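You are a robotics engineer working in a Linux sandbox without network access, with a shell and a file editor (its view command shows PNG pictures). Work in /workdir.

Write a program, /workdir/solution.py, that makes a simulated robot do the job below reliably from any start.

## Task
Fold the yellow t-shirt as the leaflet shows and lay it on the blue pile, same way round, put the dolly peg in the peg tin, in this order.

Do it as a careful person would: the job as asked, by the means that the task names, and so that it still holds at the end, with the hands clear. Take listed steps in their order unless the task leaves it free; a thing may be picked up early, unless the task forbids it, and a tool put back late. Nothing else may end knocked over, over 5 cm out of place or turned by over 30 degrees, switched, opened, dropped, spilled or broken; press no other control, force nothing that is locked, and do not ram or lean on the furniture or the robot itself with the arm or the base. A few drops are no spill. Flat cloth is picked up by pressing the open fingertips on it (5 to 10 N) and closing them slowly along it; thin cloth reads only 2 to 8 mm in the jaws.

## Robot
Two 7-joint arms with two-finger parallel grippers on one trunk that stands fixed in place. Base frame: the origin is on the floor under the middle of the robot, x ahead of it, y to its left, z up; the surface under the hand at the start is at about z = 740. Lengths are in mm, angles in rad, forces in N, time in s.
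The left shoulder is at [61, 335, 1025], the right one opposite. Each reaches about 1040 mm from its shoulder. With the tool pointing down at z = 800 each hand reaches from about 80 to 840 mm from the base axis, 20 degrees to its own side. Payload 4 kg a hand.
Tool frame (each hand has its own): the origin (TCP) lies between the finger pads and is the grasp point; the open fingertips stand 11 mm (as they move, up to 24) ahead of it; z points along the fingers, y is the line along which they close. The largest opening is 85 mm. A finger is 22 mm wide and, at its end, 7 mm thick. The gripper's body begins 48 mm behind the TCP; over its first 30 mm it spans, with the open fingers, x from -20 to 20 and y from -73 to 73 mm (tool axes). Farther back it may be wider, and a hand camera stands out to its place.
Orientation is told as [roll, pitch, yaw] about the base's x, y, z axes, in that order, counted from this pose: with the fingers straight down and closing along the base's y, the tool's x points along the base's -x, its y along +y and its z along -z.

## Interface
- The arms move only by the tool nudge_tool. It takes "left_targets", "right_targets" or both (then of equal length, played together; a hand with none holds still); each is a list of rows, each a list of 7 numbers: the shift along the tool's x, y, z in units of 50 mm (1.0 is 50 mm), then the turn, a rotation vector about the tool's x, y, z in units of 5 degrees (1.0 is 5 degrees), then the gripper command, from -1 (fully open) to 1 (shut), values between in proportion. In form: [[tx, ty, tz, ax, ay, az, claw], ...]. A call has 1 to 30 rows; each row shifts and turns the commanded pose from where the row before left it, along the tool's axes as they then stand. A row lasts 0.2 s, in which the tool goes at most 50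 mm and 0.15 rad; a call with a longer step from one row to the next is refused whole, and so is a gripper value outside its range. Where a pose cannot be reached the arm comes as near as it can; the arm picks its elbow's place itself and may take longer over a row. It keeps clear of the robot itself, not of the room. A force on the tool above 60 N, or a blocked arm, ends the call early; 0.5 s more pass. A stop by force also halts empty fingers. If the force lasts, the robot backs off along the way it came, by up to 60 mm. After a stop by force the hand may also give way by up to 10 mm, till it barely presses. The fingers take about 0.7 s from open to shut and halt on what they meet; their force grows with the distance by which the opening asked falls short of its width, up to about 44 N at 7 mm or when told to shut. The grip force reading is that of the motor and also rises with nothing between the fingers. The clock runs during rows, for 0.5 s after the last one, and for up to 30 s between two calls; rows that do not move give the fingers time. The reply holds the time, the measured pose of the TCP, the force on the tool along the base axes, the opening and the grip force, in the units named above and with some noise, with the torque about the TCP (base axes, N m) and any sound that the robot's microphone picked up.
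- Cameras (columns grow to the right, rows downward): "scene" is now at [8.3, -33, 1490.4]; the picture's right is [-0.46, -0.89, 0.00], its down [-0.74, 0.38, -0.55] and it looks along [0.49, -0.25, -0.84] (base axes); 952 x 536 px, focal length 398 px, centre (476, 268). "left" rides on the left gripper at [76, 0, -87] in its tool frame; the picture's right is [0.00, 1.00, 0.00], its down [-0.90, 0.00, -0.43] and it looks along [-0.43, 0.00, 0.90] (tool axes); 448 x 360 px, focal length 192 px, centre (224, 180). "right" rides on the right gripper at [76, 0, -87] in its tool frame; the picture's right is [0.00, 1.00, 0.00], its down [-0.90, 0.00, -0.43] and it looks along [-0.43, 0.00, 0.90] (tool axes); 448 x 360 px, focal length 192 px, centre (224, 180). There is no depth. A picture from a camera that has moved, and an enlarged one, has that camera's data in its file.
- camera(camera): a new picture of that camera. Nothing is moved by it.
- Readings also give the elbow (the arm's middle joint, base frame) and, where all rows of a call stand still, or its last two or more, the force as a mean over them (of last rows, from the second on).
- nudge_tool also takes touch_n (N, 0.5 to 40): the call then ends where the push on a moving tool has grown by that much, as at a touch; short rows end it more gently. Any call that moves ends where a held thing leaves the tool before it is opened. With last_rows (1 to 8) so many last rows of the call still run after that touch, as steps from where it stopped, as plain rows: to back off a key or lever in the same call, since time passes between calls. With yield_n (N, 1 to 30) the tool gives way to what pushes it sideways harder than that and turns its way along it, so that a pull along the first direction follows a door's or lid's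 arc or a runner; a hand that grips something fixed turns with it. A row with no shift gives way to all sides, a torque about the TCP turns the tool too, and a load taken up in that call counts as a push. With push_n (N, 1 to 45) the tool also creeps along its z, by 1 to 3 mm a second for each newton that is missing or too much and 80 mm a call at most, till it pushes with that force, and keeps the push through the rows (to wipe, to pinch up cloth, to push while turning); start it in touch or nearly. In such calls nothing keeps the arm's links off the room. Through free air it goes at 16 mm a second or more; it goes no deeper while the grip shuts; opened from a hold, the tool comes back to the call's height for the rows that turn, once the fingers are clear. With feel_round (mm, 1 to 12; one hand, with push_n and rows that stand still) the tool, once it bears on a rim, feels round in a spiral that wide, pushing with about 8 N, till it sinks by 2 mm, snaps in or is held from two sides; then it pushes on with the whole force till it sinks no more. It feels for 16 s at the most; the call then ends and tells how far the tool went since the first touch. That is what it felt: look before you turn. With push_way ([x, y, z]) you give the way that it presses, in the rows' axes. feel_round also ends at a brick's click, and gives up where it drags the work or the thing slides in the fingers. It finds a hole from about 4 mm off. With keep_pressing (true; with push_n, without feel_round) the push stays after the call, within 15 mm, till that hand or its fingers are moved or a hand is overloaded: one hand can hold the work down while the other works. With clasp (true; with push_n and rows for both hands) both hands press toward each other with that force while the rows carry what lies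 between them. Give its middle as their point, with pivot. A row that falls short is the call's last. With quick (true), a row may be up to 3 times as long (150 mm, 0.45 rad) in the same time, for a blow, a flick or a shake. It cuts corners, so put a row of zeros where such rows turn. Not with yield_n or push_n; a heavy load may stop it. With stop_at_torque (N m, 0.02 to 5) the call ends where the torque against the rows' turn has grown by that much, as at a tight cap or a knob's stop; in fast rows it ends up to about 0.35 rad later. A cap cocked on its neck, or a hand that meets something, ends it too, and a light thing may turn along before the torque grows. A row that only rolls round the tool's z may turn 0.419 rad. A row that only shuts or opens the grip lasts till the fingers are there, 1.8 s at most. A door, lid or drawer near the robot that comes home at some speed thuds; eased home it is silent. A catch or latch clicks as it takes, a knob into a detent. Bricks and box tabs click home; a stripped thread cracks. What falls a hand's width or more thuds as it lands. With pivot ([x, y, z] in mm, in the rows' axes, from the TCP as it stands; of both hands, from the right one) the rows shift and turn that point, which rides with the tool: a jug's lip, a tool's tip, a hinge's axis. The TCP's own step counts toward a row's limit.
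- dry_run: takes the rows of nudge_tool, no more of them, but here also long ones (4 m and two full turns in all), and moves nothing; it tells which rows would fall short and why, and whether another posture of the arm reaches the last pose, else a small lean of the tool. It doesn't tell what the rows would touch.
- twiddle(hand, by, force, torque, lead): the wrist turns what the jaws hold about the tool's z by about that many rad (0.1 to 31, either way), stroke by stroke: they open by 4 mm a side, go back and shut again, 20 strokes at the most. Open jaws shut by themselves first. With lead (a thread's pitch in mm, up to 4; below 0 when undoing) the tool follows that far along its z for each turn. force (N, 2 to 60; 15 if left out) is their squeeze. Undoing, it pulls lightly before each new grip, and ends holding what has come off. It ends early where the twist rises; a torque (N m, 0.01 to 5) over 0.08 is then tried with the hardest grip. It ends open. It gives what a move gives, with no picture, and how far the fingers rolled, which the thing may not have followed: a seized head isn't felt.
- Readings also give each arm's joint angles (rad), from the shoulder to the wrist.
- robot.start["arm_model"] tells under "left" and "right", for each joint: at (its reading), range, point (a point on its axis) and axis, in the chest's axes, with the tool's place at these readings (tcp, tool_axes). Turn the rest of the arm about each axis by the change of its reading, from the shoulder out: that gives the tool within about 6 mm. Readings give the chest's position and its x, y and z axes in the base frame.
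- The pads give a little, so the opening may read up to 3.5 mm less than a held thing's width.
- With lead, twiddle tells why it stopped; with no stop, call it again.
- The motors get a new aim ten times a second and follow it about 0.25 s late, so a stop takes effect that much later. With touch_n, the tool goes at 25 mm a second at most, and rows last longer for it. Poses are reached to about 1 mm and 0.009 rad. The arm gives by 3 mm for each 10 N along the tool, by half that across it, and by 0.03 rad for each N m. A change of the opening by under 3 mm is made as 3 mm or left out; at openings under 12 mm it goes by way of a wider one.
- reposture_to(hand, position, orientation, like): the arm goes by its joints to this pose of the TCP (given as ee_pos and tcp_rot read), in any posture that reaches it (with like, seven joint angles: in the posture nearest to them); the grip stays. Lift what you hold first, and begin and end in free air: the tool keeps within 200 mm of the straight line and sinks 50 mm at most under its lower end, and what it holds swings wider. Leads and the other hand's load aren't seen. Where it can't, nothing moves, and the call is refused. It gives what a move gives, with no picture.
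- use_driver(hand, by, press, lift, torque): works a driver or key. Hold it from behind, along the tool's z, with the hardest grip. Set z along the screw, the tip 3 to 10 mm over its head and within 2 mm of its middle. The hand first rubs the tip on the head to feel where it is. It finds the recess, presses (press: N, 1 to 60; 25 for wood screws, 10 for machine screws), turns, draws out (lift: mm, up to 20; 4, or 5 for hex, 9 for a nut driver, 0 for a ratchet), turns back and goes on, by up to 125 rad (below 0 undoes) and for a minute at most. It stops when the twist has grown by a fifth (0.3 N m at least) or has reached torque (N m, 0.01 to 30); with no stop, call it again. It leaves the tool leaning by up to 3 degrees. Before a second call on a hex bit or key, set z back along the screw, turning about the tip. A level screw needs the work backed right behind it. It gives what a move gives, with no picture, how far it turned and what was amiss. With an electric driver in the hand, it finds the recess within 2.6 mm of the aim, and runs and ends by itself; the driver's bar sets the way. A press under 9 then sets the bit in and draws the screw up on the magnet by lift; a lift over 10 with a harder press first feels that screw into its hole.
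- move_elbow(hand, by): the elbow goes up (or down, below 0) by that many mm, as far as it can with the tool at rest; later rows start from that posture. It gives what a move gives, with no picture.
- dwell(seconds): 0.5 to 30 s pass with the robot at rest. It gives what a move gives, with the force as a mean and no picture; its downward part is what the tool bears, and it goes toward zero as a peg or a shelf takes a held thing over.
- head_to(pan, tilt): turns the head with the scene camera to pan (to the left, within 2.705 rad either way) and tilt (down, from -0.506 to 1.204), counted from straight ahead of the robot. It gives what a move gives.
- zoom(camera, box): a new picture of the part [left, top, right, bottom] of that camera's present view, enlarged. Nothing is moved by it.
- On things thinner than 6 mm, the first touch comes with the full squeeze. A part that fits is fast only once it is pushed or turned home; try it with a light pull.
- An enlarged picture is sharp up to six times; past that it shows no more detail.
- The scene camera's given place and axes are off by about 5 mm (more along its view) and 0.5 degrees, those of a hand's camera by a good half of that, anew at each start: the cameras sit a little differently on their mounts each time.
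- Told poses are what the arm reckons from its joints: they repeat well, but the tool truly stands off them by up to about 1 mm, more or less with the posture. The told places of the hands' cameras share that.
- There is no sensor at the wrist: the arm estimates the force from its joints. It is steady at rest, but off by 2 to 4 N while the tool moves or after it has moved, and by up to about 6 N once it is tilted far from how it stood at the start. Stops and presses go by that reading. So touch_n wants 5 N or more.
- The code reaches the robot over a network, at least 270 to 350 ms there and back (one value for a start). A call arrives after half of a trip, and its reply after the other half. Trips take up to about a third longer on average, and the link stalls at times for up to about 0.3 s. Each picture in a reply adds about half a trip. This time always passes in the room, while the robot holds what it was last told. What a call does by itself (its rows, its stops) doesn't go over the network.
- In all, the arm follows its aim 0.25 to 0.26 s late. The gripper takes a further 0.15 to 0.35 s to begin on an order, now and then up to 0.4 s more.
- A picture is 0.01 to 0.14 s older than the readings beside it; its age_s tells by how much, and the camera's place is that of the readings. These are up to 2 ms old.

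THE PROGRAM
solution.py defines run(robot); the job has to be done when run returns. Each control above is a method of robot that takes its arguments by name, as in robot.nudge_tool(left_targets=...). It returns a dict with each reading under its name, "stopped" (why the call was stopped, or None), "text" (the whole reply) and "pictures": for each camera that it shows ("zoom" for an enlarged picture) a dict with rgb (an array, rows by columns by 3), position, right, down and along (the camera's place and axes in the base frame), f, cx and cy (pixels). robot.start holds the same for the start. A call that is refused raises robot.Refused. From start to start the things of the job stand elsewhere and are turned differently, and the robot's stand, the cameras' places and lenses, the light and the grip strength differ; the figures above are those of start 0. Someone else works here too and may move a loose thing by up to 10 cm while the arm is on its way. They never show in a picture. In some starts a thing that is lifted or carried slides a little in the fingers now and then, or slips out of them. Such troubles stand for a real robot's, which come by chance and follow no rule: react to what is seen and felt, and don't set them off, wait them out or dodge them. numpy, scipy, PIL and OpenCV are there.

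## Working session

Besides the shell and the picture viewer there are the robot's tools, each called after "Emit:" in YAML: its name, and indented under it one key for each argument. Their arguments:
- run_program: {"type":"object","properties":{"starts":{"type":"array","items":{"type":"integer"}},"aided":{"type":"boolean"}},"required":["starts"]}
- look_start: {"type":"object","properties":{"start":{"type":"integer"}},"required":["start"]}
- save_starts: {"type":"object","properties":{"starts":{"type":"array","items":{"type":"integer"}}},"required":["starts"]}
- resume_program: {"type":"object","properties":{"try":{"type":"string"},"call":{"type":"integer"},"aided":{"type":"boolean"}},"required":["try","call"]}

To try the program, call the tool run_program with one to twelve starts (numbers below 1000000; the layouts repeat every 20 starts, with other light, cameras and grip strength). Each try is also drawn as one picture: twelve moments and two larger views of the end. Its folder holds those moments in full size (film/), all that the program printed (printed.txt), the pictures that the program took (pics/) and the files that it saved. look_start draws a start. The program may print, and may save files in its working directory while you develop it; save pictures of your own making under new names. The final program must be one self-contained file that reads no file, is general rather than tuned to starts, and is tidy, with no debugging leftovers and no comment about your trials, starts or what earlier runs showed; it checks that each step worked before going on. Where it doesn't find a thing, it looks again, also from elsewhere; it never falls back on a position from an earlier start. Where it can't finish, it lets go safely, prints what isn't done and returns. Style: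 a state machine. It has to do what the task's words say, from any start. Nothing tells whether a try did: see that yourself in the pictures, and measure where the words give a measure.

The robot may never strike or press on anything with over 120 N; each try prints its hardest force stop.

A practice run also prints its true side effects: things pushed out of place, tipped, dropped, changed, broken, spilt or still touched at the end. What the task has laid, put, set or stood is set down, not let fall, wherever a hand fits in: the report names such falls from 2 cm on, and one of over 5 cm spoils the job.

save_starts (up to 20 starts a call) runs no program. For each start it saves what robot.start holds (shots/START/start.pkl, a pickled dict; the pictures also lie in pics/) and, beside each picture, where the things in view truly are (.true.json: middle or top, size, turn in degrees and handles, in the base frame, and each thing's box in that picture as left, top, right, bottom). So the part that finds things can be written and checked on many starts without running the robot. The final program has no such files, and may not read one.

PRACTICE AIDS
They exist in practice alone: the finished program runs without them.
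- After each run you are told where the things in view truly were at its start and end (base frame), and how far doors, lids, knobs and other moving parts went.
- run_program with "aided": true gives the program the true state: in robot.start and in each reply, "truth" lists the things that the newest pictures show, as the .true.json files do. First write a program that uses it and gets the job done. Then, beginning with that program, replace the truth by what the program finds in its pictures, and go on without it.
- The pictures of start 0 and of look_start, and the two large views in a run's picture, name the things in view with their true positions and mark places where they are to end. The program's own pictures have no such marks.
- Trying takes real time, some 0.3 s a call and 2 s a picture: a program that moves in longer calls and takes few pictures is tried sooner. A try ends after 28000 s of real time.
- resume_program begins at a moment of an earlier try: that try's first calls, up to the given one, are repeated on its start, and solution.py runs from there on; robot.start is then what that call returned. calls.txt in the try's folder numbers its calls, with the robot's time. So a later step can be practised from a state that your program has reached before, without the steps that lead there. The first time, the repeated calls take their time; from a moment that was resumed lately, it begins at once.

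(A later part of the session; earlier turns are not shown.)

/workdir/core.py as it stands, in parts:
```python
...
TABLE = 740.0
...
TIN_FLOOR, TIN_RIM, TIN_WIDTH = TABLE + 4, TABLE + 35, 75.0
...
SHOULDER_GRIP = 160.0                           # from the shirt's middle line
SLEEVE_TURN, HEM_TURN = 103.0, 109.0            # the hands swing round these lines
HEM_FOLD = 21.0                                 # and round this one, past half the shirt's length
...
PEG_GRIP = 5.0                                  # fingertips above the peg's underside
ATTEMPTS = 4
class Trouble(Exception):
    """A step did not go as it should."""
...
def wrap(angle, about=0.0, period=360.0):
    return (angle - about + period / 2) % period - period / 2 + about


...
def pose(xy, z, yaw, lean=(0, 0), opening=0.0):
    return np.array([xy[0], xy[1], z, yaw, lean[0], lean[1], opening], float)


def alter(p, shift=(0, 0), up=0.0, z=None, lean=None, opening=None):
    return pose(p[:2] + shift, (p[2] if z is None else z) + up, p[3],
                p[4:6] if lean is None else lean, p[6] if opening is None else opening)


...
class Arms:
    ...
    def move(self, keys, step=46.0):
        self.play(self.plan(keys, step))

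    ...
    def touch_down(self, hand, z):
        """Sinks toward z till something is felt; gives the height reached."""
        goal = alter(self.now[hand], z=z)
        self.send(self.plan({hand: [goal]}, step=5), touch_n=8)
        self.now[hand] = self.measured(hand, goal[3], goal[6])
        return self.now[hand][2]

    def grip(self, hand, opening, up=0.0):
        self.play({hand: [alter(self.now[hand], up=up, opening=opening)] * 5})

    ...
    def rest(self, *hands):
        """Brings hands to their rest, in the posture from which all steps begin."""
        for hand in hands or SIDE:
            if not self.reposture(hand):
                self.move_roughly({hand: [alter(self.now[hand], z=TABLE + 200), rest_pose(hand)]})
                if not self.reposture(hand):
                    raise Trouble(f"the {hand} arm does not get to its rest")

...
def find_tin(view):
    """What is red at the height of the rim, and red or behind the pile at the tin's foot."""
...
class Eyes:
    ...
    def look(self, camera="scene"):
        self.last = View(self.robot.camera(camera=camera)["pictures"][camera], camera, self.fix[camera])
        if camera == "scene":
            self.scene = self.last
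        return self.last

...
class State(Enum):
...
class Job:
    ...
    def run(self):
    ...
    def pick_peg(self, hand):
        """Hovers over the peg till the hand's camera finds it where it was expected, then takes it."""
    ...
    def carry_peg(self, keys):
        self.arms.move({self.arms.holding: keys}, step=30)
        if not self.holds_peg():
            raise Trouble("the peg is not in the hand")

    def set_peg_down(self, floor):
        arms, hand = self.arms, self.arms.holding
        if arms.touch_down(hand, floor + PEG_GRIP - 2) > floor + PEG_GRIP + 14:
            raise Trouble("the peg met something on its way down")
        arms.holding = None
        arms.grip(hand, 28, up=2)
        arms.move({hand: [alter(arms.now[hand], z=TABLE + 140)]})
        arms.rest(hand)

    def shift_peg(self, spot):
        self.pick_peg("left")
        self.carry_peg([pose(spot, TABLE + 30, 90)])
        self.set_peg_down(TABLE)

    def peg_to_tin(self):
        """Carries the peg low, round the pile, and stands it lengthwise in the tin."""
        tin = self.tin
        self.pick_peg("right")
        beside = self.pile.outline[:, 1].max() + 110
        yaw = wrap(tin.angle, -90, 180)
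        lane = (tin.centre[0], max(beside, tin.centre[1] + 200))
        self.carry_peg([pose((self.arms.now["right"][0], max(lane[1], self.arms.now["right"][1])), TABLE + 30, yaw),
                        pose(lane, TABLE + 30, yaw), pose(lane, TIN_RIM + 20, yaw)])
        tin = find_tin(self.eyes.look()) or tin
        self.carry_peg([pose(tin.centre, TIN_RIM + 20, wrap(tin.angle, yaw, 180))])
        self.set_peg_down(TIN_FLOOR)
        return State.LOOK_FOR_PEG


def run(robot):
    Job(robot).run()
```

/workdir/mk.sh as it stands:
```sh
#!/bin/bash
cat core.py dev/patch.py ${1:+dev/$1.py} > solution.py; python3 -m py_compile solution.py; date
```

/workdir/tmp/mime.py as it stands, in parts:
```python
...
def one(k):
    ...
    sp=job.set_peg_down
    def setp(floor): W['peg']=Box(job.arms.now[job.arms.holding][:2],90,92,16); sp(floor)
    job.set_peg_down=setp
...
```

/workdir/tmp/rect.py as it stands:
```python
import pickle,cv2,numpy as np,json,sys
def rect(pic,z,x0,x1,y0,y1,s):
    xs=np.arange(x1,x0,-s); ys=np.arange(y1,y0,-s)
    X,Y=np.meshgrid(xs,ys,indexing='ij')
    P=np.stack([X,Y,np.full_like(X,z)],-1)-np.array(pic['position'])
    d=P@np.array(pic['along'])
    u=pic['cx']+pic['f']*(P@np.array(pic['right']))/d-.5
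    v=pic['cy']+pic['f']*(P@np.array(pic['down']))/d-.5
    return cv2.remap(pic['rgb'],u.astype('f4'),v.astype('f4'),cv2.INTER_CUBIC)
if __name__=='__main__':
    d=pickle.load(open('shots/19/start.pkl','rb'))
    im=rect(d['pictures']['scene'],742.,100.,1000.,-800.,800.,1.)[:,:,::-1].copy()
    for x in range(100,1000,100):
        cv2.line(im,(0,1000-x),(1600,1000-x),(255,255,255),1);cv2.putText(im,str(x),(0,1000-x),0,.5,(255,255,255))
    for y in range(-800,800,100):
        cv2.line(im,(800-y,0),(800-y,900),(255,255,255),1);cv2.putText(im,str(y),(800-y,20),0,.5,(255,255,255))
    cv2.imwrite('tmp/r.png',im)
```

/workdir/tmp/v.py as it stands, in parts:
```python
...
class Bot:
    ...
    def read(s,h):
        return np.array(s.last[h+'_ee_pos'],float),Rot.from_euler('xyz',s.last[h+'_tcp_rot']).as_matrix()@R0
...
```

View /workdir/tmp/a.png

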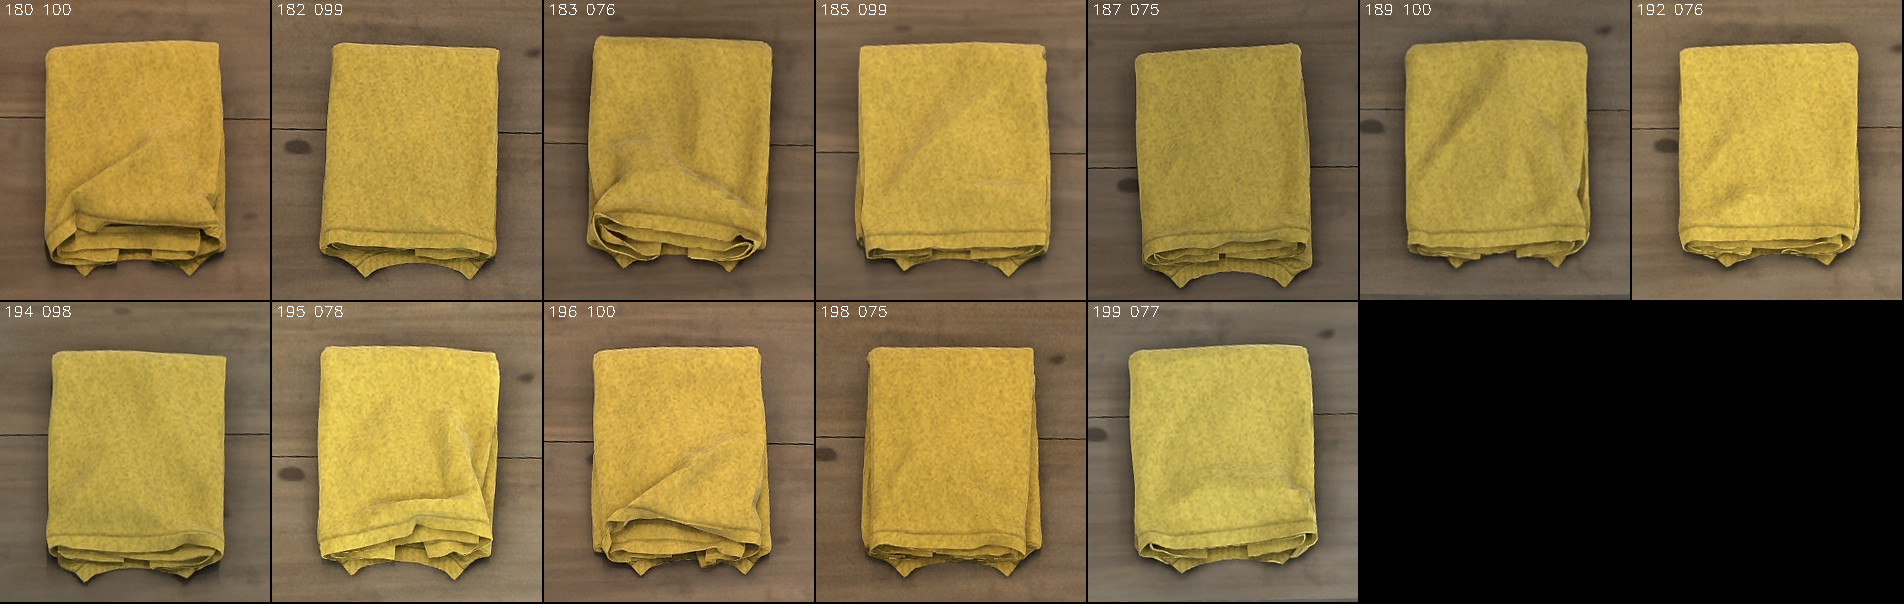

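```bash
cd /workdir && python3 - <<'E'
s=open('core.py').read()
def rep(a,b):
    global s
    assert s.count(a)==1,(s.count(a),a)
    s=s.replace(a,b)
rep("SLEEVE_TURN, HEM_TURN = 103.0, 109.0 ","SLEEVE_TURN, HEM_TURN = 104.5, 109.5 ")
old=s[s.index("    def set_peg_down(self, floor):"):s.index("def run(robot):\n    Job")]
new='''    def set_peg_down(self, floor):
        """Lets the peg go on the floor below it; keeps it where something higher is in the way."""
        arms, hand = self.arms, self.arms.holding
        above = arms.now[hand]
        if arms.touch_down(hand, floor + PEG_GRIP - 2) > floor + PEG_GRIP + 18:
            self.carry_peg([above])
            return False
        arms.holding = None
        arms.grip(hand, 28, up=2)
        arms.move({hand: [alter(arms.now[hand], z=TABLE + 140)]})
        arms.rest(hand)
        return True

    def shift_peg(self, spot):
        self.pick_peg("left")
        self.carry_peg([pose(spot, TABLE + 30, 90)])
        if not self.set_peg_down(TABLE):
            raise Trouble("the peg met something on its way down")

    def peg_to_tin(self):
        """Carries the peg low, round the pile, and lays it lengthwise in the tin."""
        tin = self.tin
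        self.pick_peg("right")
        beside = self.pile.outline[:, 1].max() + 110
        yaw = wrap(tin.angle, -90, 180)
        lane = (tin.centre[0], max(beside, tin.centre[1] + 200))
        x, y = self.arms.now["right"][:2]
        self.carry_peg([pose((x, max(lane[1], y)), TABLE + 30, yaw), pose(lane, TABLE + 30, yaw)])
        for _ in range(ATTEMPTS):
            tin = find_tin(self.eyes.look()) or tin
            self.carry_peg([pose(lane, TIN_RIM + 20, yaw), pose(tin.centre, TIN_RIM + 20, wrap(tin.angle, yaw, 180))])
            if self.set_peg_down(TIN_FLOOR):
                return State.LOOK_FOR_PEG
            self.carry_peg([pose(lane, TIN_RIM + 20, yaw)])
        raise Trouble("the peg does not go down into it")


'''
s=s.replace(old,new)
open('core.py','w').write(s)
E
sed -i 's/90,92,16); sp(floor)/90,92,16); return sp(floor)/' tmp/mime.py; ./mk.sh; python3 tmp/mime.py | cut -c1-150 | head -20; cp core.py solution.py; python3 -m pyflakes solution.py 2>&1 | head; awk 'length>120' solution.py | wc -l
```

```text
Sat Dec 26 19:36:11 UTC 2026
 0 t286 CgLgLgLgPgPn [(93, carry<lay_on_pile), (93, lay_on_pile)] j6 -0.9/-0.9 jmax 2.87 [pitch 20,10 roll 40/15]
 1 t255 LgLgLgPgPn [(71, carry<fold_hem), (71, fold_hem)] j6 -0.8/-0.7 jmax 2.83 [pitch 15,10 roll 35/15]
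 2 t286 CgLgLgLgPgPn [(71, carry<fold_hem), (71, fold_hem)] j6 -0.6/-0.7 jmax 2.75 [pitch 15,0 roll 30/20]
 3 t258 LgLgLgPgPn [(84, carry<fold_side<fold_left), (85, carry<fold_side<fold_right)] j6 -1.0/-1.0 jmax 2.74 [pitch 40,10 roll 45/15]
 4 t286 CgLgLgLgPgPn [(71, carry<fold_hem), (71, fold_hem)] j6 -0.7/-0.7 jmax 2.63 [pitch 20,10 roll 40/25]
 5 t286 CgLgLgLgPgPn [(92, carry<lay_on_pile), (93, lay_on_pile)] j6 -0.9/-0.9 jmax 2.68 [pitch 40,10 roll 35/15]
 6 t285 CgLgLgLgPgPn [(67, carry<fold_side<fold_left), (71, carry<fold_hem)] j6 -0.6/-0.5 jmax 2.74 [pitch 15,-10 roll 20/25]
 7 t256 LgLgLgPgPn [(93, carry<fold_hem), (93, carry<lay_on_pile)] j6 -0.8/-0.8 jmax 2.70 [pitch 15,10 roll 25/30]
 8 t255 LgLgLgPgPn [(71, carry<fold_hem), (71, fold_hem)] j6 -0.7/-0.7 jmax 2.65 [pitch 15,10 roll 25/25]
 9 t285 CgLgLgLgPgPn [(71, carry<fold_hem), (71, fold_hem)] j6 -0.8/-0.8 jmax 2.61 [pitch 30,10 roll 30/15]
10 t255 LgLgLgPgPn [(91, carry<fold_side<fold_left), (93, carry<lay_on_pile)] j6 -0.9/-0.9 jmax 2.77 [pitch 15,10 roll 30/15]
11 t284 CgLgLgLgPgPn [(92, carry<fold_side<fold_left), (92, carry<lay_on_pile)] j6 -1.0/-0.9 jmax 2.71 [pitch 15,10 roll 35/15]
12 t255 LgLgLgPgPn [(63, carry<lay_on_pile), (63, move_roughly<release<_rel)] j6 -0.6/-0.7 jmax 2.73 [pitch 15,10 roll 20/30]
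13 t284 CgLgLgLgPgPn [(71, carry<fold_hem), (71, fold_hem)] j6 -0.5/-0.5 jmax 2.67 [pitch 15,10 roll 20/20]
14 t288 CgLgLgLgPgPn [(94, carry<lay_on_pile), (94, lay_on_pile)] j6 -0.9/-0.9 jmax 2.71 [pitch 50,10 roll 50/15]
15 t256 LgLgLgPgPn [(39, move_roughly<release<_rel), (45, carry<lay_on_pile)] j6 -0.6/-0.6 jmax 2.77 [pitch 15,10 roll 20/15]
16 t256 LgLgLgPgPn [(71, carry<fold_hem), (71, fold_hem)] j6 -0.7/-0.7 jmax 2.59 [pitch 30,10 roll 40/15]
17 t254 LgLgLgPgPn [(71, carry<fold_hem), (71, fold_hem)] j6 -0.6/-0.6 jmax 2.70 [pitch 15,10 roll 30/25]
18 t255 LgLgLgPgPn [(70, move_roughly<release<_rel), (71, carry<fold_hem)] j6 -0.8/-0.8 jmax 2.63 [pitch 15,10 roll 25/20]
19 t256 LgLgLgPgPn [(71, carry<fold_hem), (71, fold_hem)] j6 -0.8/-0.8 jmax 2.62 [pitch 15,10 roll 35/15]
python3.13: No module named pyflakes
1
```

Emit:
run_program:
  starts: [301,1304,2306,3308,4310,5311,6313,7317,8303,9314,10315,11307]

```text
start 301: the program ran to its end; ended at 337 s after 121 calls; force stops 0; side effects: none; picture: runs/027_start301/film.png
truly, at the start (base frame, mm): yellow t-shirt middle [472.0, 58.0, 742.0], its own corners (two of the hem, then the upper outer ends) [[228.0, 205.0, 742.0], [255.0, -127.0, 742.0], [607.0, -184.0, 743.0], [565.0, 319.0, 743.0]], the middle of its top edge [674.0, 75.0, 742.0], 100% lying open; dolly peg middle [427.0, 313.0, 748.0], turned -19.0 degrees; peg tin top [565.0, -400.0, 744.0], turned -90.0 degrees; peg tin middle [565.0, -400.0, 757.0], turned -90.0 degrees; folded blue t-shirt middle [383.0, -426.0, 771.0], turned -89.0 degrees; leaflet middle [805.0, -50.0, 873.0], turned -93.0 degrees; folded blue t-shirt middle [382.0, -423.0, 750.0], turned -92.0 degrees
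truly, at the end (base frame, mm): yellow t-shirt middle [366.0, -428.0, 794.0], its own corners (two of the hem, then the upper outer ends) [[449.0, -387.0, 785.0], [427.0, -462.0, 793.0], [378.0, -415.0, 794.0], [405.0, -455.0, 787.0]], the middle of its top edge [477.0, -423.0, 783.0], 28% lying open; dolly peg middle [563.0, -401.0, 752.0], turned -90.0 degrees; peg tin top [565.0, -400.0, 744.0], turned -90.0 degrees; folded blue t-shirt middle [383.0, -426.0, 771.0], turned -89.0 degrees; folded blue t-shirt middle [382.0, -423.0, 750.0], turned -92.0 degrees; peg tin middle [565.0, -400.0, 757.0], turned -90.0 degrees

start 1304: the program ran to its end; ended at 371 s after 139 calls; force stops 0; side effects: none; picture: runs/027_start1304/film.png
truly, at the start (base frame, mm): yellow t-shirt middle [452.0, -47.0, 742.0], its own corners (two of the hem, then the upper outer ends) [[222.0, 121.0, 742.0], [219.0, -212.0, 742.0], [564.0, -301.0, 743.0], [569.0, 204.0, 743.0]], the middle of its top edge [655.0, -49.0, 742.0], 100% lying open; dolly peg middle [300.0, 178.0, 748.0], turned -107.0 degrees; peg tin top [565.0, -450.0, 744.0], turned -90.0 degrees; folded blue t-shirt middle [360.0, -410.0, 771.0], turned -103.0 degrees; folded blue t-shirt middle [359.0, -408.0, 750.0], turned -106.0 degrees; peg tin middle [565.0, -450.0, 757.0], turned -90.0 degrees; leaflet middle [809.0, -106.0, 873.0], turned -96.0 degrees
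truly, at the end (base frame, mm): yellow t-shirt middle [345.0, -403.0, 793.0], its own corners (two of the hem, then the upper outer ends) [[453.0, -361.0, 786.0], [418.0, -453.0, 787.0], [397.0, -365.0, 796.0], [357.0, -455.0, 790.0]], the middle of its top edge [453.0, -437.0, 784.0], 28% lying open; dolly peg middle [567.0, -448.0, 752.0], turned -90.0 degrees; peg tin top [565.0, -450.0, 744.0], turned -90.0 degrees; folded blue t-shirt middle [360.0, -410.0, 771.0], turned -103.0 degrees; folded blue t-shirt middle [359.0, -408.0, 750.0], turned -106.0 degrees; peg tin middle [565.0, -450.0, 757.0], turned -90.0 degrees

start 2306: the program ran to its end; ended at 350 s after 140 calls; force stops 0; side effects: none; picture: runs/027_start2306/film.png
truly, at the start (base frame, mm): yellow t-shirt middle [469.0, 37.0, 742.0], its own corners (two of the hem, then the upper outer ends) [[238.0, 204.0, 742.0], [237.0, -129.0, 742.0], [583.0, -216.0, 743.0], [585.0, 289.0, 743.0]], the middle of its top edge [672.0, 36.0, 742.0], 100% lying open; dolly peg middle [292.0, 329.0, 748.0], turned -128.0 degrees; peg tin top [565.0, -350.0, 744.0], turned -90.0 degrees; folded blue t-shirt middle [339.0, -274.0, 771.0], turned -93.0 degrees; peg tin middle [565.0, -350.0, 757.0], turned -90.0 degrees; folded blue t-shirt middle [337.0, -273.0, 750.0], turned -95.0 degrees; leaflet middle [819.0, -48.0, 873.0], turned -90.0 degrees
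truly, at the end (base frame, mm): yellow t-shirt middle [320.0, -270.0, 793.0], its own corners (two of the hem, then the upper outer ends) [[412.0, -246.0, 788.0], [413.0, -296.0, 786.0], [352.0, -220.0, 796.0], [355.0, -319.0, 791.0]], the middle of its top edge [437.0, -277.0, 783.0], 26% lying open; dolly peg middle [565.0, -351.0, 752.0], turned -90.0 degrees; peg tin top [565.0, -350.0, 744.0], turned -90.0 degrees; folded blue t-shirt middle [339.0, -274.0, 771.0], turned -93.0 degrees; peg tin middle [565.0, -350.0, 757.0], turned -90.0 degrees; folded blue t-shirt middle [337.0, -273.0, 750.0], turned -95.0 degrees

start 3308: the program ran to its end; ended at 315 s after 120 calls; force stops 0; side effects: none; picture: runs/027_start3308/film.png
truly, at the start (base frame, mm): yellow t-shirt middle [439.0, 69.0, 742.0], its own corners (two of the hem, then the upper outer ends) [[212.0, 242.0, 742.0], [203.0, -91.0, 742.0], [547.0, -187.0, 743.0], [561.0, 318.0, 743.0]], the middle of its top edge [642.0, 63.0, 742.0], 100% lying open; dolly peg middle [435.0, 383.0, 748.0], turned -42.0 degrees; peg tin top [565.0, -350.0, 744.0], turned -90.0 degrees; folded blue t-shirt middle [379.0, -364.0, 771.0], turned -91.0 degrees; folded blue t-shirt middle [377.0, -363.0, 750.0], turned -94.0 degrees; peg tin middle [565.0, -350.0, 757.0], turned -90.0 degrees; leaflet middle [811.0, 17.0, 873.0], turned -89.0 degrees
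truly, at the end (base frame, mm): yellow t-shirt middle [361.0, -362.0, 794.0], its own corners (two of the hem, then the upper outer ends) [[455.0, -323.0, 787.0], [442.0, -383.0, 791.0], [405.0, -313.0, 797.0], [400.0, -410.0, 791.0]], the middle of its top edge [473.0, -360.0, 783.0], 27% lying open; dolly peg middle [565.0, -350.0, 752.0], turned -90.0 degrees; peg tin top [565.0, -350.0, 744.0], turned -90.0 degrees; folded blue t-shirt middle [379.0, -364.0, 771.0], turned -92.0 degrees; folded blue t-shirt middle [377.0, -363.0, 750.0], turned -94.0 degrees; peg tin middle [565.0, -350.0, 757.0], turned -90.0 degrees

start 4310: the program ran to its end; ended at 319 s after 120 calls; force stops 0; side effects: none; picture: runs/027_start4310/film.png
truly, at the start (base frame, mm): yellow t-shirt middle [544.0, 108.0, 742.0], its own corners (two of the hem, then the upper outer ends) [[321.0, 287.0, 742.0], [304.0, -46.0, 742.0], [646.0, -149.0, 743.0], [672.0, 355.0, 743.0]], the middle of its top edge [747.0, 98.0, 742.0], 100% lying open; dolly peg middle [463.0, 516.0, 748.0], turned 80.0 degrees; peg tin top [665.0, -350.0, 744.0], turned -90.0 degrees; folded blue t-shirt middle [437.0, -332.0, 771.0], turned -89.0 degrees; folded blue t-shirt middle [436.0, -329.0, 750.0], turned -92.0 degrees; peg tin middle [665.0, -350.0, 757.0], turned -90.0 degrees
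truly, at the end (base frame, mm): yellow t-shirt middle [417.0, -336.0, 795.0], its own corners (two of the hem, then the upper outer ends) [[507.0, -294.0, 785.0], [483.0, -378.0, 783.0], [463.0, -291.0, 798.0], [447.0, -375.0, 793.0]], the middle of its top edge [533.0, -345.0, 783.0], 27% lying open; dolly peg middle [666.0, -350.0, 752.0], turned 89.0 degrees; peg tin top [665.0, -350.0, 744.0], turned -90.0 degrees; folded blue t-shirt middle [437.0, -332.0, 771.0], turned -89.0 degrees; folded blue t-shirt middle [436.0, -329.0, 750.0], turned -92.0 degrees; peg tin middle [665.0, -350.0, 757.0], turned -90.0 degrees

start 5311: the program ran to its end; ended at 341 s after 139 calls; force stops 0; side effects: none; picture: runs/027_start5311/film.png
truly, at the start (base frame, mm): yellow t-shirt middle [555.0, -24.0, 742.0], its own corners (two of the hem, then the upper outer ends) [[299.0, 102.0, 742.0], [354.0, -226.0, 742.0], [709.0, -254.0, 743.0], [627.0, 243.0, 743.0]], the middle of its top edge [755.0, 9.0, 742.0], 100% lying open; dolly peg middle [468.0, 286.0, 748.0], turned -115.0 degrees; peg tin top [665.0, -450.0, 744.0], turned -90.0 degrees; folded blue t-shirt middle [473.0, -412.0, 771.0], turned -78.0 degrees; folded blue t-shirt middle [472.0, -403.0, 750.0], turned -81.0 degrees; peg tin middle [665.0, -450.0, 757.0], turned -90.0 degrees
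truly, at the end (base frame, mm): yellow t-shirt middle [457.0, -413.0, 793.0], its own corners (two of the hem, then the upper outer ends) [[537.0, -351.0, 785.0], [537.0, -424.0, 785.0], [484.0, -362.0, 799.0], [495.0, -434.0, 793.0]], the middle of its top edge [571.0, -389.0, 783.0], 29% lying open; dolly peg middle [665.0, -450.0, 752.0], turned -90.0 degrees; peg tin top [665.0, -450.0, 744.0], turned -90.0 degrees; folded blue t-shirt middle [473.0, -412.0, 771.0], turned -78.0 degrees; folded blue t-shirt middle [472.0, -403.0, 750.0], turned -81.0 degrees; peg tin middle [665.0, -450.0, 757.0], turned -90.0 degrees

start 6313: the program ran to its end; ended at 358 s after 140 calls; force stops 0; side effects: none; picture: runs/027_start6313/film.png
truly, at the start (base frame, mm): yellow t-shirt middle [440.0, 64.0, 742.0], its own corners (two of the hem, then the upper outer ends) [[195.0, 209.0, 742.0], [224.0, -122.0, 742.0], [576.0, -178.0, 743.0], [532.0, 325.0, 743.0]], the middle of its top edge [642.0, 81.0, 742.0], 100% lying open; dolly peg middle [304.0, 363.0, 748.0], turned 109.0 degrees; peg tin top [565.0, -350.0, 744.0], turned -90.0 degrees; folded blue t-shirt middle [366.0, -313.0, 771.0], turned -74.0 degrees; folded blue t-shirt middle [364.0, -304.0, 750.0], turned -77.0 degrees; leaflet middle [819.0, 61.0, 873.0], turned -89.0 degrees; peg tin middle [565.0, -350.0, 757.0], turned -90.0 degrees
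truly, at the end (base frame, mm): yellow t-shirt middle [350.0, -315.0, 795.0], its own corners (two of the hem, then the upper outer ends) [[425.0, -269.0, 789.0], [410.0, -307.0, 785.0], [404.0, -303.0, 790.0], [345.0, -284.0, 790.0]], the middle of its top edge [466.0, -282.0, 788.0], 26% lying open; dolly peg middle [566.0, -350.0, 752.0], turned 90.0 degrees; peg tin top [565.0, -350.0, 744.0], turned -90.0 degrees; folded blue t-shirt middle [366.0, -313.0, 771.0], turned -74.0 degrees; folded blue t-shirt middle [364.0, -304.0, 750.0], turned -77.0 degrees; peg tin middle [565.0, -350.0, 757.0], turned -90.0 degrees

start 7317: the program ran to its end; ended at 330 s after 120 calls; force stops 0; side effects: none; picture: runs/027_start7317/film.png
truly, at the start (base frame, mm): yellow t-shirt middle [420.0, 73.0, 742.0], its own corners (two of the hem, then the upper outer ends) [[189.0, 240.0, 742.0], [188.0, -93.0, 742.0], [534.0, -180.0, 743.0], [536.0, 325.0, 743.0]], the middle of its top edge [623.0, 72.0, 742.0], 100% lying open; dolly peg middle [327.0, 361.0, 748.0], turned 110.0 degrees; peg tin top [565.0, -350.0, 744.0], turned -90.0 degrees; peg tin middle [565.0, -350.0, 757.0], turned -90.0 degrees; folded blue t-shirt middle [352.0, -393.0, 771.0], turned -94.0 degrees; leaflet middle [824.0, 8.0, 873.0], turned -88.0 degrees; folded blue t-shirt middle [350.0, -394.0, 750.0], turned -97.0 degrees
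truly, at the end (base frame, mm): yellow t-shirt middle [333.0, -389.0, 793.0], its own corners (two of the hem, then the upper outer ends) [[430.0, -358.0, 786.0], [413.0, -439.0, 790.0], [373.0, -349.0, 797.0], [356.0, -418.0, 788.0]], the middle of its top edge [448.0, -398.0, 783.0], 28% lying open; dolly peg middle [562.0, -350.0, 752.0], turned 90.0 degrees; peg tin top [565.0, -350.0, 744.0], turned -90.0 degrees; folded blue t-shirt middle [352.0, -393.0, 771.0], turned -94.0 degrees; folded blue t-shirt middle [350.0, -394.0, 750.0], turned -97.0 degrees; peg tin middle [565.0, -350.0, 757.0], turned -90.0 degrees

start 8303: the program ran to its end; ended at 328 s after 126 calls; force stops 0; side effects: none; picture: runs/027_start8303/film.png
truly, at the start (base frame, mm): yellow t-shirt middle [578.0, -29.0, 742.0], its own corners (two of the hem, then the upper outer ends) [[349.0, 140.0, 742.0], [345.0, -193.0, 742.0], [690.0, -283.0, 743.0], [696.0, 222.0, 743.0]], the middle of its top edge [781.0, -32.0, 742.0], 100% lying open; dolly peg middle [383.0, 363.0, 748.0], turned -163.0 degrees; peg tin top [665.0, -500.0, 744.0], turned -90.0 degrees; folded blue t-shirt middle [459.0, -515.0, 771.0], turned -86.0 degrees; folded blue t-shirt middle [460.0, -509.0, 750.0], turned -88.0 degrees; peg tin middle [665.0, -500.0, 757.0], turned -90.0 degrees
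truly, at the end (base frame, mm): yellow t-shirt middle [443.0, -514.0, 793.0], its own corners (two of the hem, then the upper outer ends) [[518.0, -431.0, 787.0], [517.0, -596.0, 789.0], [503.0, -492.0, 794.0], [482.0, -518.0, 789.0]], the middle of its top edge [561.0, -507.0, 783.0], 32% lying open; dolly peg middle [665.0, -498.0, 752.0], turned 89.0 degrees; peg tin top [665.0, -500.0, 744.0], turned -90.0 degrees; folded blue t-shirt middle [459.0, -515.0, 771.0], turned -86.0 degrees; folded blue t-shirt middle [460.0, -509.0, 750.0], turned -88.0 degrees; peg tin middle [665.0, -500.0, 757.0], turned -90.0 degrees
Could not fold its right side in: that side still sticks out

start 9314: the program ran to its end; ended at 369 s after 145 calls; force stops 0; side effects: none; picture: runs/027_start9314/film.png
truly, at the start (base frame, mm): yellow t-shirt middle [549.0, -119.0, 742.0], its own corners (two of the hem, then the upper outer ends) [[338.0, 73.0, 742.0], [300.0, -258.0, 742.0], [634.0, -383.0, 743.0], [692.0, 118.0, 743.0]], the middle of its top edge [751.0, -142.0, 742.0], 100% lying open; dolly peg middle [383.0, 164.0, 748.0], turned 134.0 degrees; peg tin top [665.0, -550.0, 744.0], turned -90.0 degrees; folded blue t-shirt middle [438.0, -575.0, 771.0], turned -88.0 degrees; folded blue t-shirt middle [437.0, -571.0, 750.0], turned -91.0 degrees; peg tin middle [665.0, -550.0, 757.0], turned -90.0 degrees
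truly, at the end (base frame, mm): yellow t-shirt middle [424.0, -573.0, 794.0], its own corners (two of the hem, then the upper outer ends) [[511.0, -506.0, 786.0], [518.0, -621.0, 786.0], [471.0, -540.0, 794.0], [455.0, -625.0, 795.0]], the middle of its top edge [540.0, -573.0, 783.0], 28% lying open; dolly peg middle [663.0, -549.0, 752.0], turned 90.0 degrees; peg tin top [665.0, -550.0, 744.0], turned -90.0 degrees; folded blue t-shirt middle [438.0, -575.0, 771.0], turned -88.0 degrees; folded blue t-shirt middle [437.0, -571.0, 750.0], turned -91.0 degrees; peg tin middle [665.0, -550.0, 757.0], turned -90.0 degrees

start 10315: the program ran to its end; ended at 327 s after 120 calls; force stops 0; side effects: none; picture: runs/027_start10315/film.png
truly, at the start (base frame, mm): yellow t-shirt middle [466.0, 60.0, 742.0], its own corners (two of the hem, then the upper outer ends) [[235.0, 226.0, 742.0], [235.0, -107.0, 742.0], [581.0, -193.0, 743.0], [581.0, 312.0, 743.0]], the middle of its top edge [669.0, 60.0, 742.0], 100% lying open; dolly peg middle [367.0, 401.0, 748.0], turned -172.0 degrees; peg tin top [565.0, -350.0, 744.0], turned -90.0 degrees; leaflet middle [816.0, -55.0, 873.0], turned -91.0 degrees; peg tin middle [565.0, -350.0, 757.0], turned -90.0 degrees; folded blue t-shirt middle [367.0, -334.0, 771.0], turned -69.0 degrees; folded blue t-shirt middle [365.0, -330.0, 750.0], turned -72.0 degrees
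truly, at the end (base frame, mm): yellow t-shirt middle [351.0, -343.0, 793.0], its own corners (two of the hem, then the upper outer ends) [[422.0, -276.0, 787.0], [441.0, -343.0, 787.0], [360.0, -292.0, 795.0], [397.0, -384.0, 791.0]], the middle of its top edge [461.0, -300.0, 783.0], 28% lying open; dolly peg middle [565.0, -350.0, 752.0], turned 90.0 degrees; peg tin top [565.0, -350.0, 744.0], turned -90.0 degrees; folded blue t-shirt middle [367.0, -334.0, 771.0], turned -69.0 degrees; folded blue t-shirt middle [365.0, -330.0, 750.0], turned -72.0 degrees; peg tin middle [565.0, -350.0, 757.0], turned -90.0 degrees

start 11307: the program ran to its end; ended at 304 s after 120 calls; force stops 0; side effects: none; picture: runs/027_start11307/film.png
truly, at the start (base frame, mm): yellow t-shirt middle [530.0, 25.0, 742.0], its own corners (two of the hem, then the upper outer ends) [[307.0, 202.0, 742.0], [291.0, -131.0, 742.0], [633.0, -233.0, 743.0], [657.0, 271.0, 743.0]], the middle of its top edge [733.0, 15.0, 742.0], 100% lying open; dolly peg middle [452.0, 417.0, 748.0], turned 168.0 degrees; peg tin top [615.0, -400.0, 744.0], turned -90.0 degrees; peg tin middle [615.0, -400.0, 757.0], turned -90.0 degrees; folded blue t-shirt middle [388.0, -339.0, 771.0], turned -93.0 degrees; folded blue t-shirt middle [387.0, -339.0, 750.0], turned -96.0 degrees; leaflet middle [862.0, -151.0, 873.0], turned -86.0 degrees
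truly, at the end (base frame, mm): yellow t-shirt middle [373.0, -333.0, 793.0], its own corners (two of the hem, then the upper outer ends) [[474.0, -282.0, 790.0], [454.0, -368.0, 786.0], [419.0, -284.0, 796.0], [396.0, -372.0, 790.0]], the middle of its top edge [485.0, -339.0, 783.0], 27% lying open; dolly peg middle [614.0, -400.0, 752.0], turned 90.0 degrees; peg tin top [615.0, -400.0, 744.0], turned -90.0 degrees; folded blue t-shirt middle [388.0, -339.0, 771.0], turned -93.0 degrees; folded blue t-shirt middle [387.0, -339.0, 750.0], turned -96.0 degrees; peg tin middle [615.0, -400.0, 757.0], turned -90.0 degrees
```

```bash
cd /workdir; cp core.py old/core_027.py; ls runs/027_start8303 runs/027_start8303/film; ls runs/027_start8303/pics | grep png | tr '\n' ' '; python3 tmp/top.py 027 1900 1.5 8303 6313 301
```

```text
runs/027_start8303:
calls.txt
film
film.png
pics
printed.txt
solution.py

runs/027_start8303/film:
00_0s.png
01_10s.png
02_40s.png
03_70s.png
04_99s.png
05_125s.png
06_162s.png
07_200s.png
08_250s.png
09_270s.png
10_314s.png
11_328s.png
000_left.png 000_right.png 000_scene.png 005_scene.png 006_scene.png 007_scene.png 009_left.png 010_right.png 012_scene.png 026_zoom.png 027_zoom.png 030_scene.png 043_zoom.png 049_zoom.png 050_zoom.png 051_zoom.png 054_scene.png 067_zoom.png 068_zoom.png 071_scene.png 083_zoom.png 084_scene.png 085_zoom.png 087_scene.png 092_scene.png 118_scene.png 119_scene.png 120_scene.png 121_scene.png 124_left.png 135_scene.png 136_scene.png 139_right.png 146_scene.png 152_scene.png 153_scene.png 
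```

View /workdir/tmp/a.png

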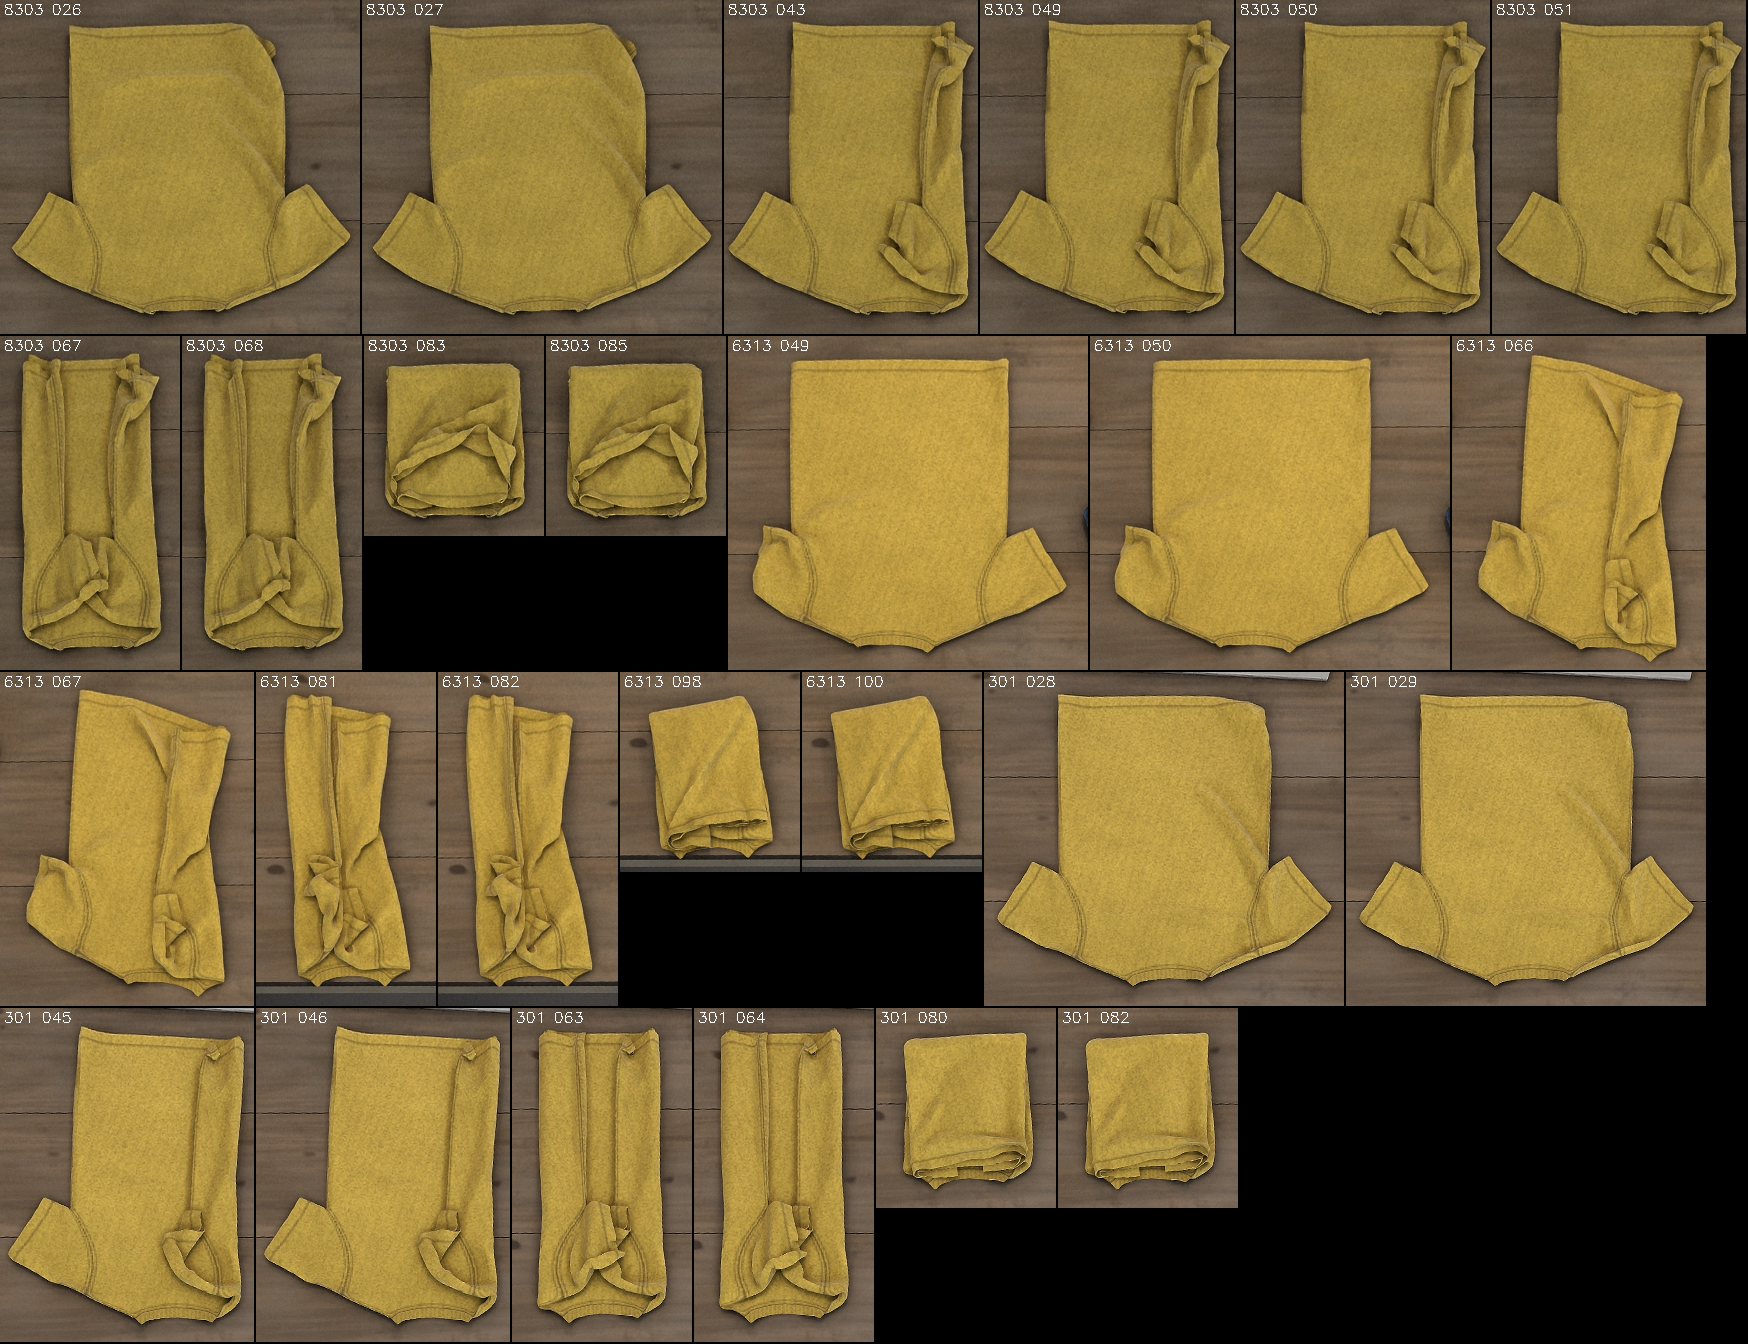

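View /workdir/runs/027_start8303/film.png

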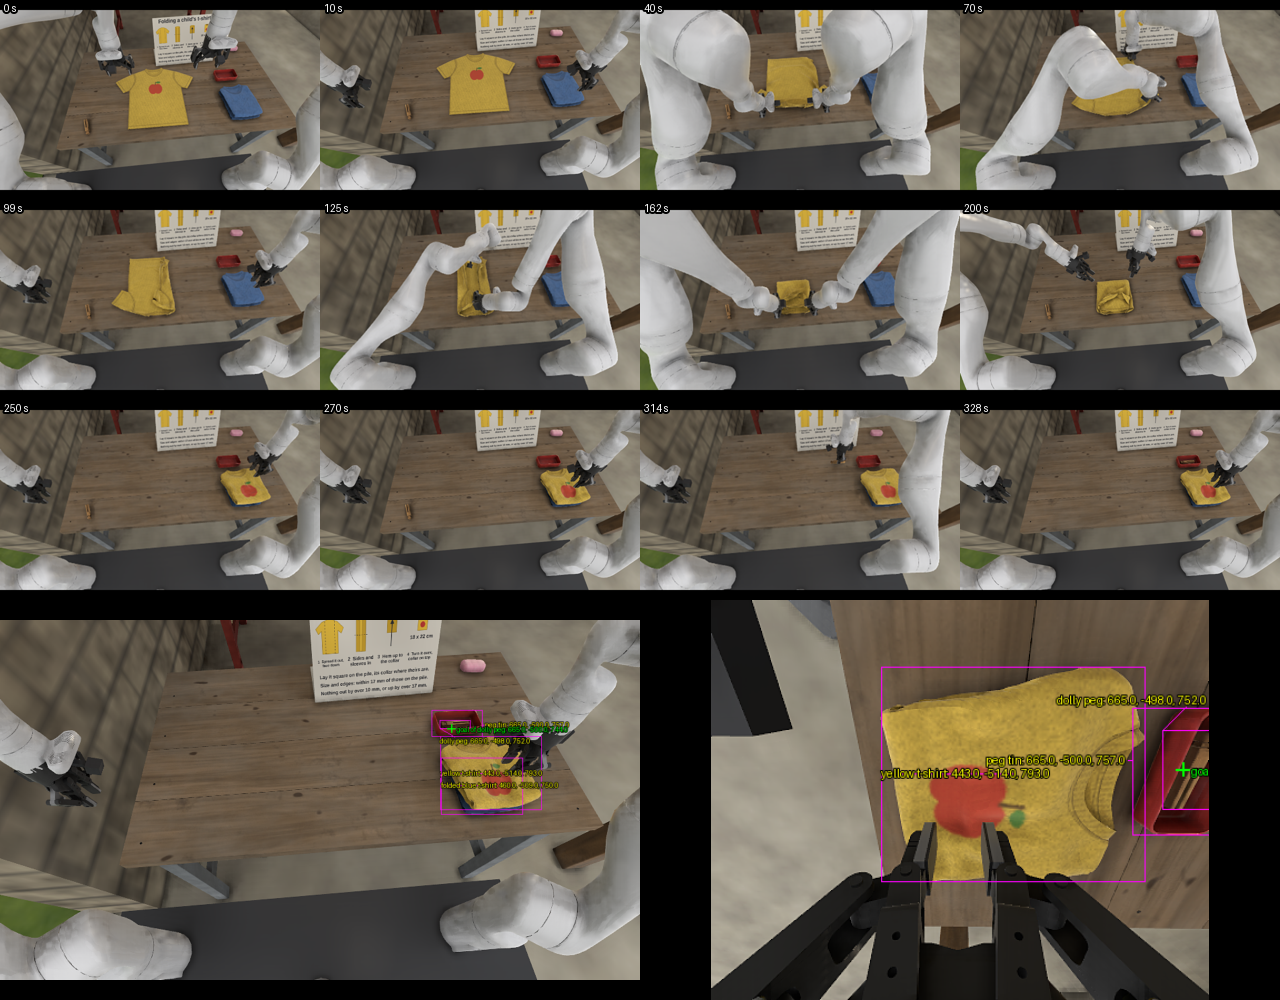

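```bash
cd /workdir && python3 tmp/top.py 027 1900 1.8 i=0; cp tmp/a.png tmp/b.png; sed -n 38,62p runs/027_start6313/calls.txt | cut -c1-200; ls runs/027_start6313/film runs/027_start6313/pics | grep png | tr '\n' ' '
```

```text
38 78.7 s reposture_to
39 79.1 s zoom
40 79.8 s zoom
41 83.6 s nudge_tool
42 83.9 s camera
43 87.1 s nudge_tool
44 94.9 s nudge_tool
45 96.0 s nudge_tool
46 102.9 s nudge_tool
47 104.2 s nudge_tool
48 107.3 s nudge_tool
49 112.2 s nudge_tool
50 121.8 s reposture_to
51 123.0 s reposture_to
52 123.3 s zoom
53 124.0 s zoom
54 128.1 s nudge_tool
55 128.4 s camera
56 130.9 s nudge_tool
57 134.9 s nudge_tool
58 136.0 s nudge_tool
59 140.1 s nudge_tool
60 144.0 s nudge_tool
61 147.9 s nudge_tool
62 158.1 s reposture_to
00_0s.png 01_9s.png 02_36s.png 03_51s.png 04_95s.png 05_128s.png 06_178s.png 07_217s.png 08_288s.png 09_301s.png 10_357s.png 11_358s.png 000_left.png 000_right.png 000_scene.png 005_scene.png 006_scene.png 007_scene.png 008_scene.png 011_left.png 028_scene.png 029_scene.png 030_scene.png 032_left.png 033_right.png 034_scene.png 049_zoom.png 050_zoom.png 052_scene.png 066_zoom.png 067_zoom.png 069_scene.png 081_zoom.png 082_zoom.png 085_scene.png 098_zoom.png 099_scene.png 100_zoom.png 102_scene.png 108_scene.png 133_scene.png 134_scene.png 135_scene.png 136_scene.png 139_left.png 150_scene.png 151_scene.png 154_right.png 160_scene.png 166_scene.png 167_scene.png 
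```

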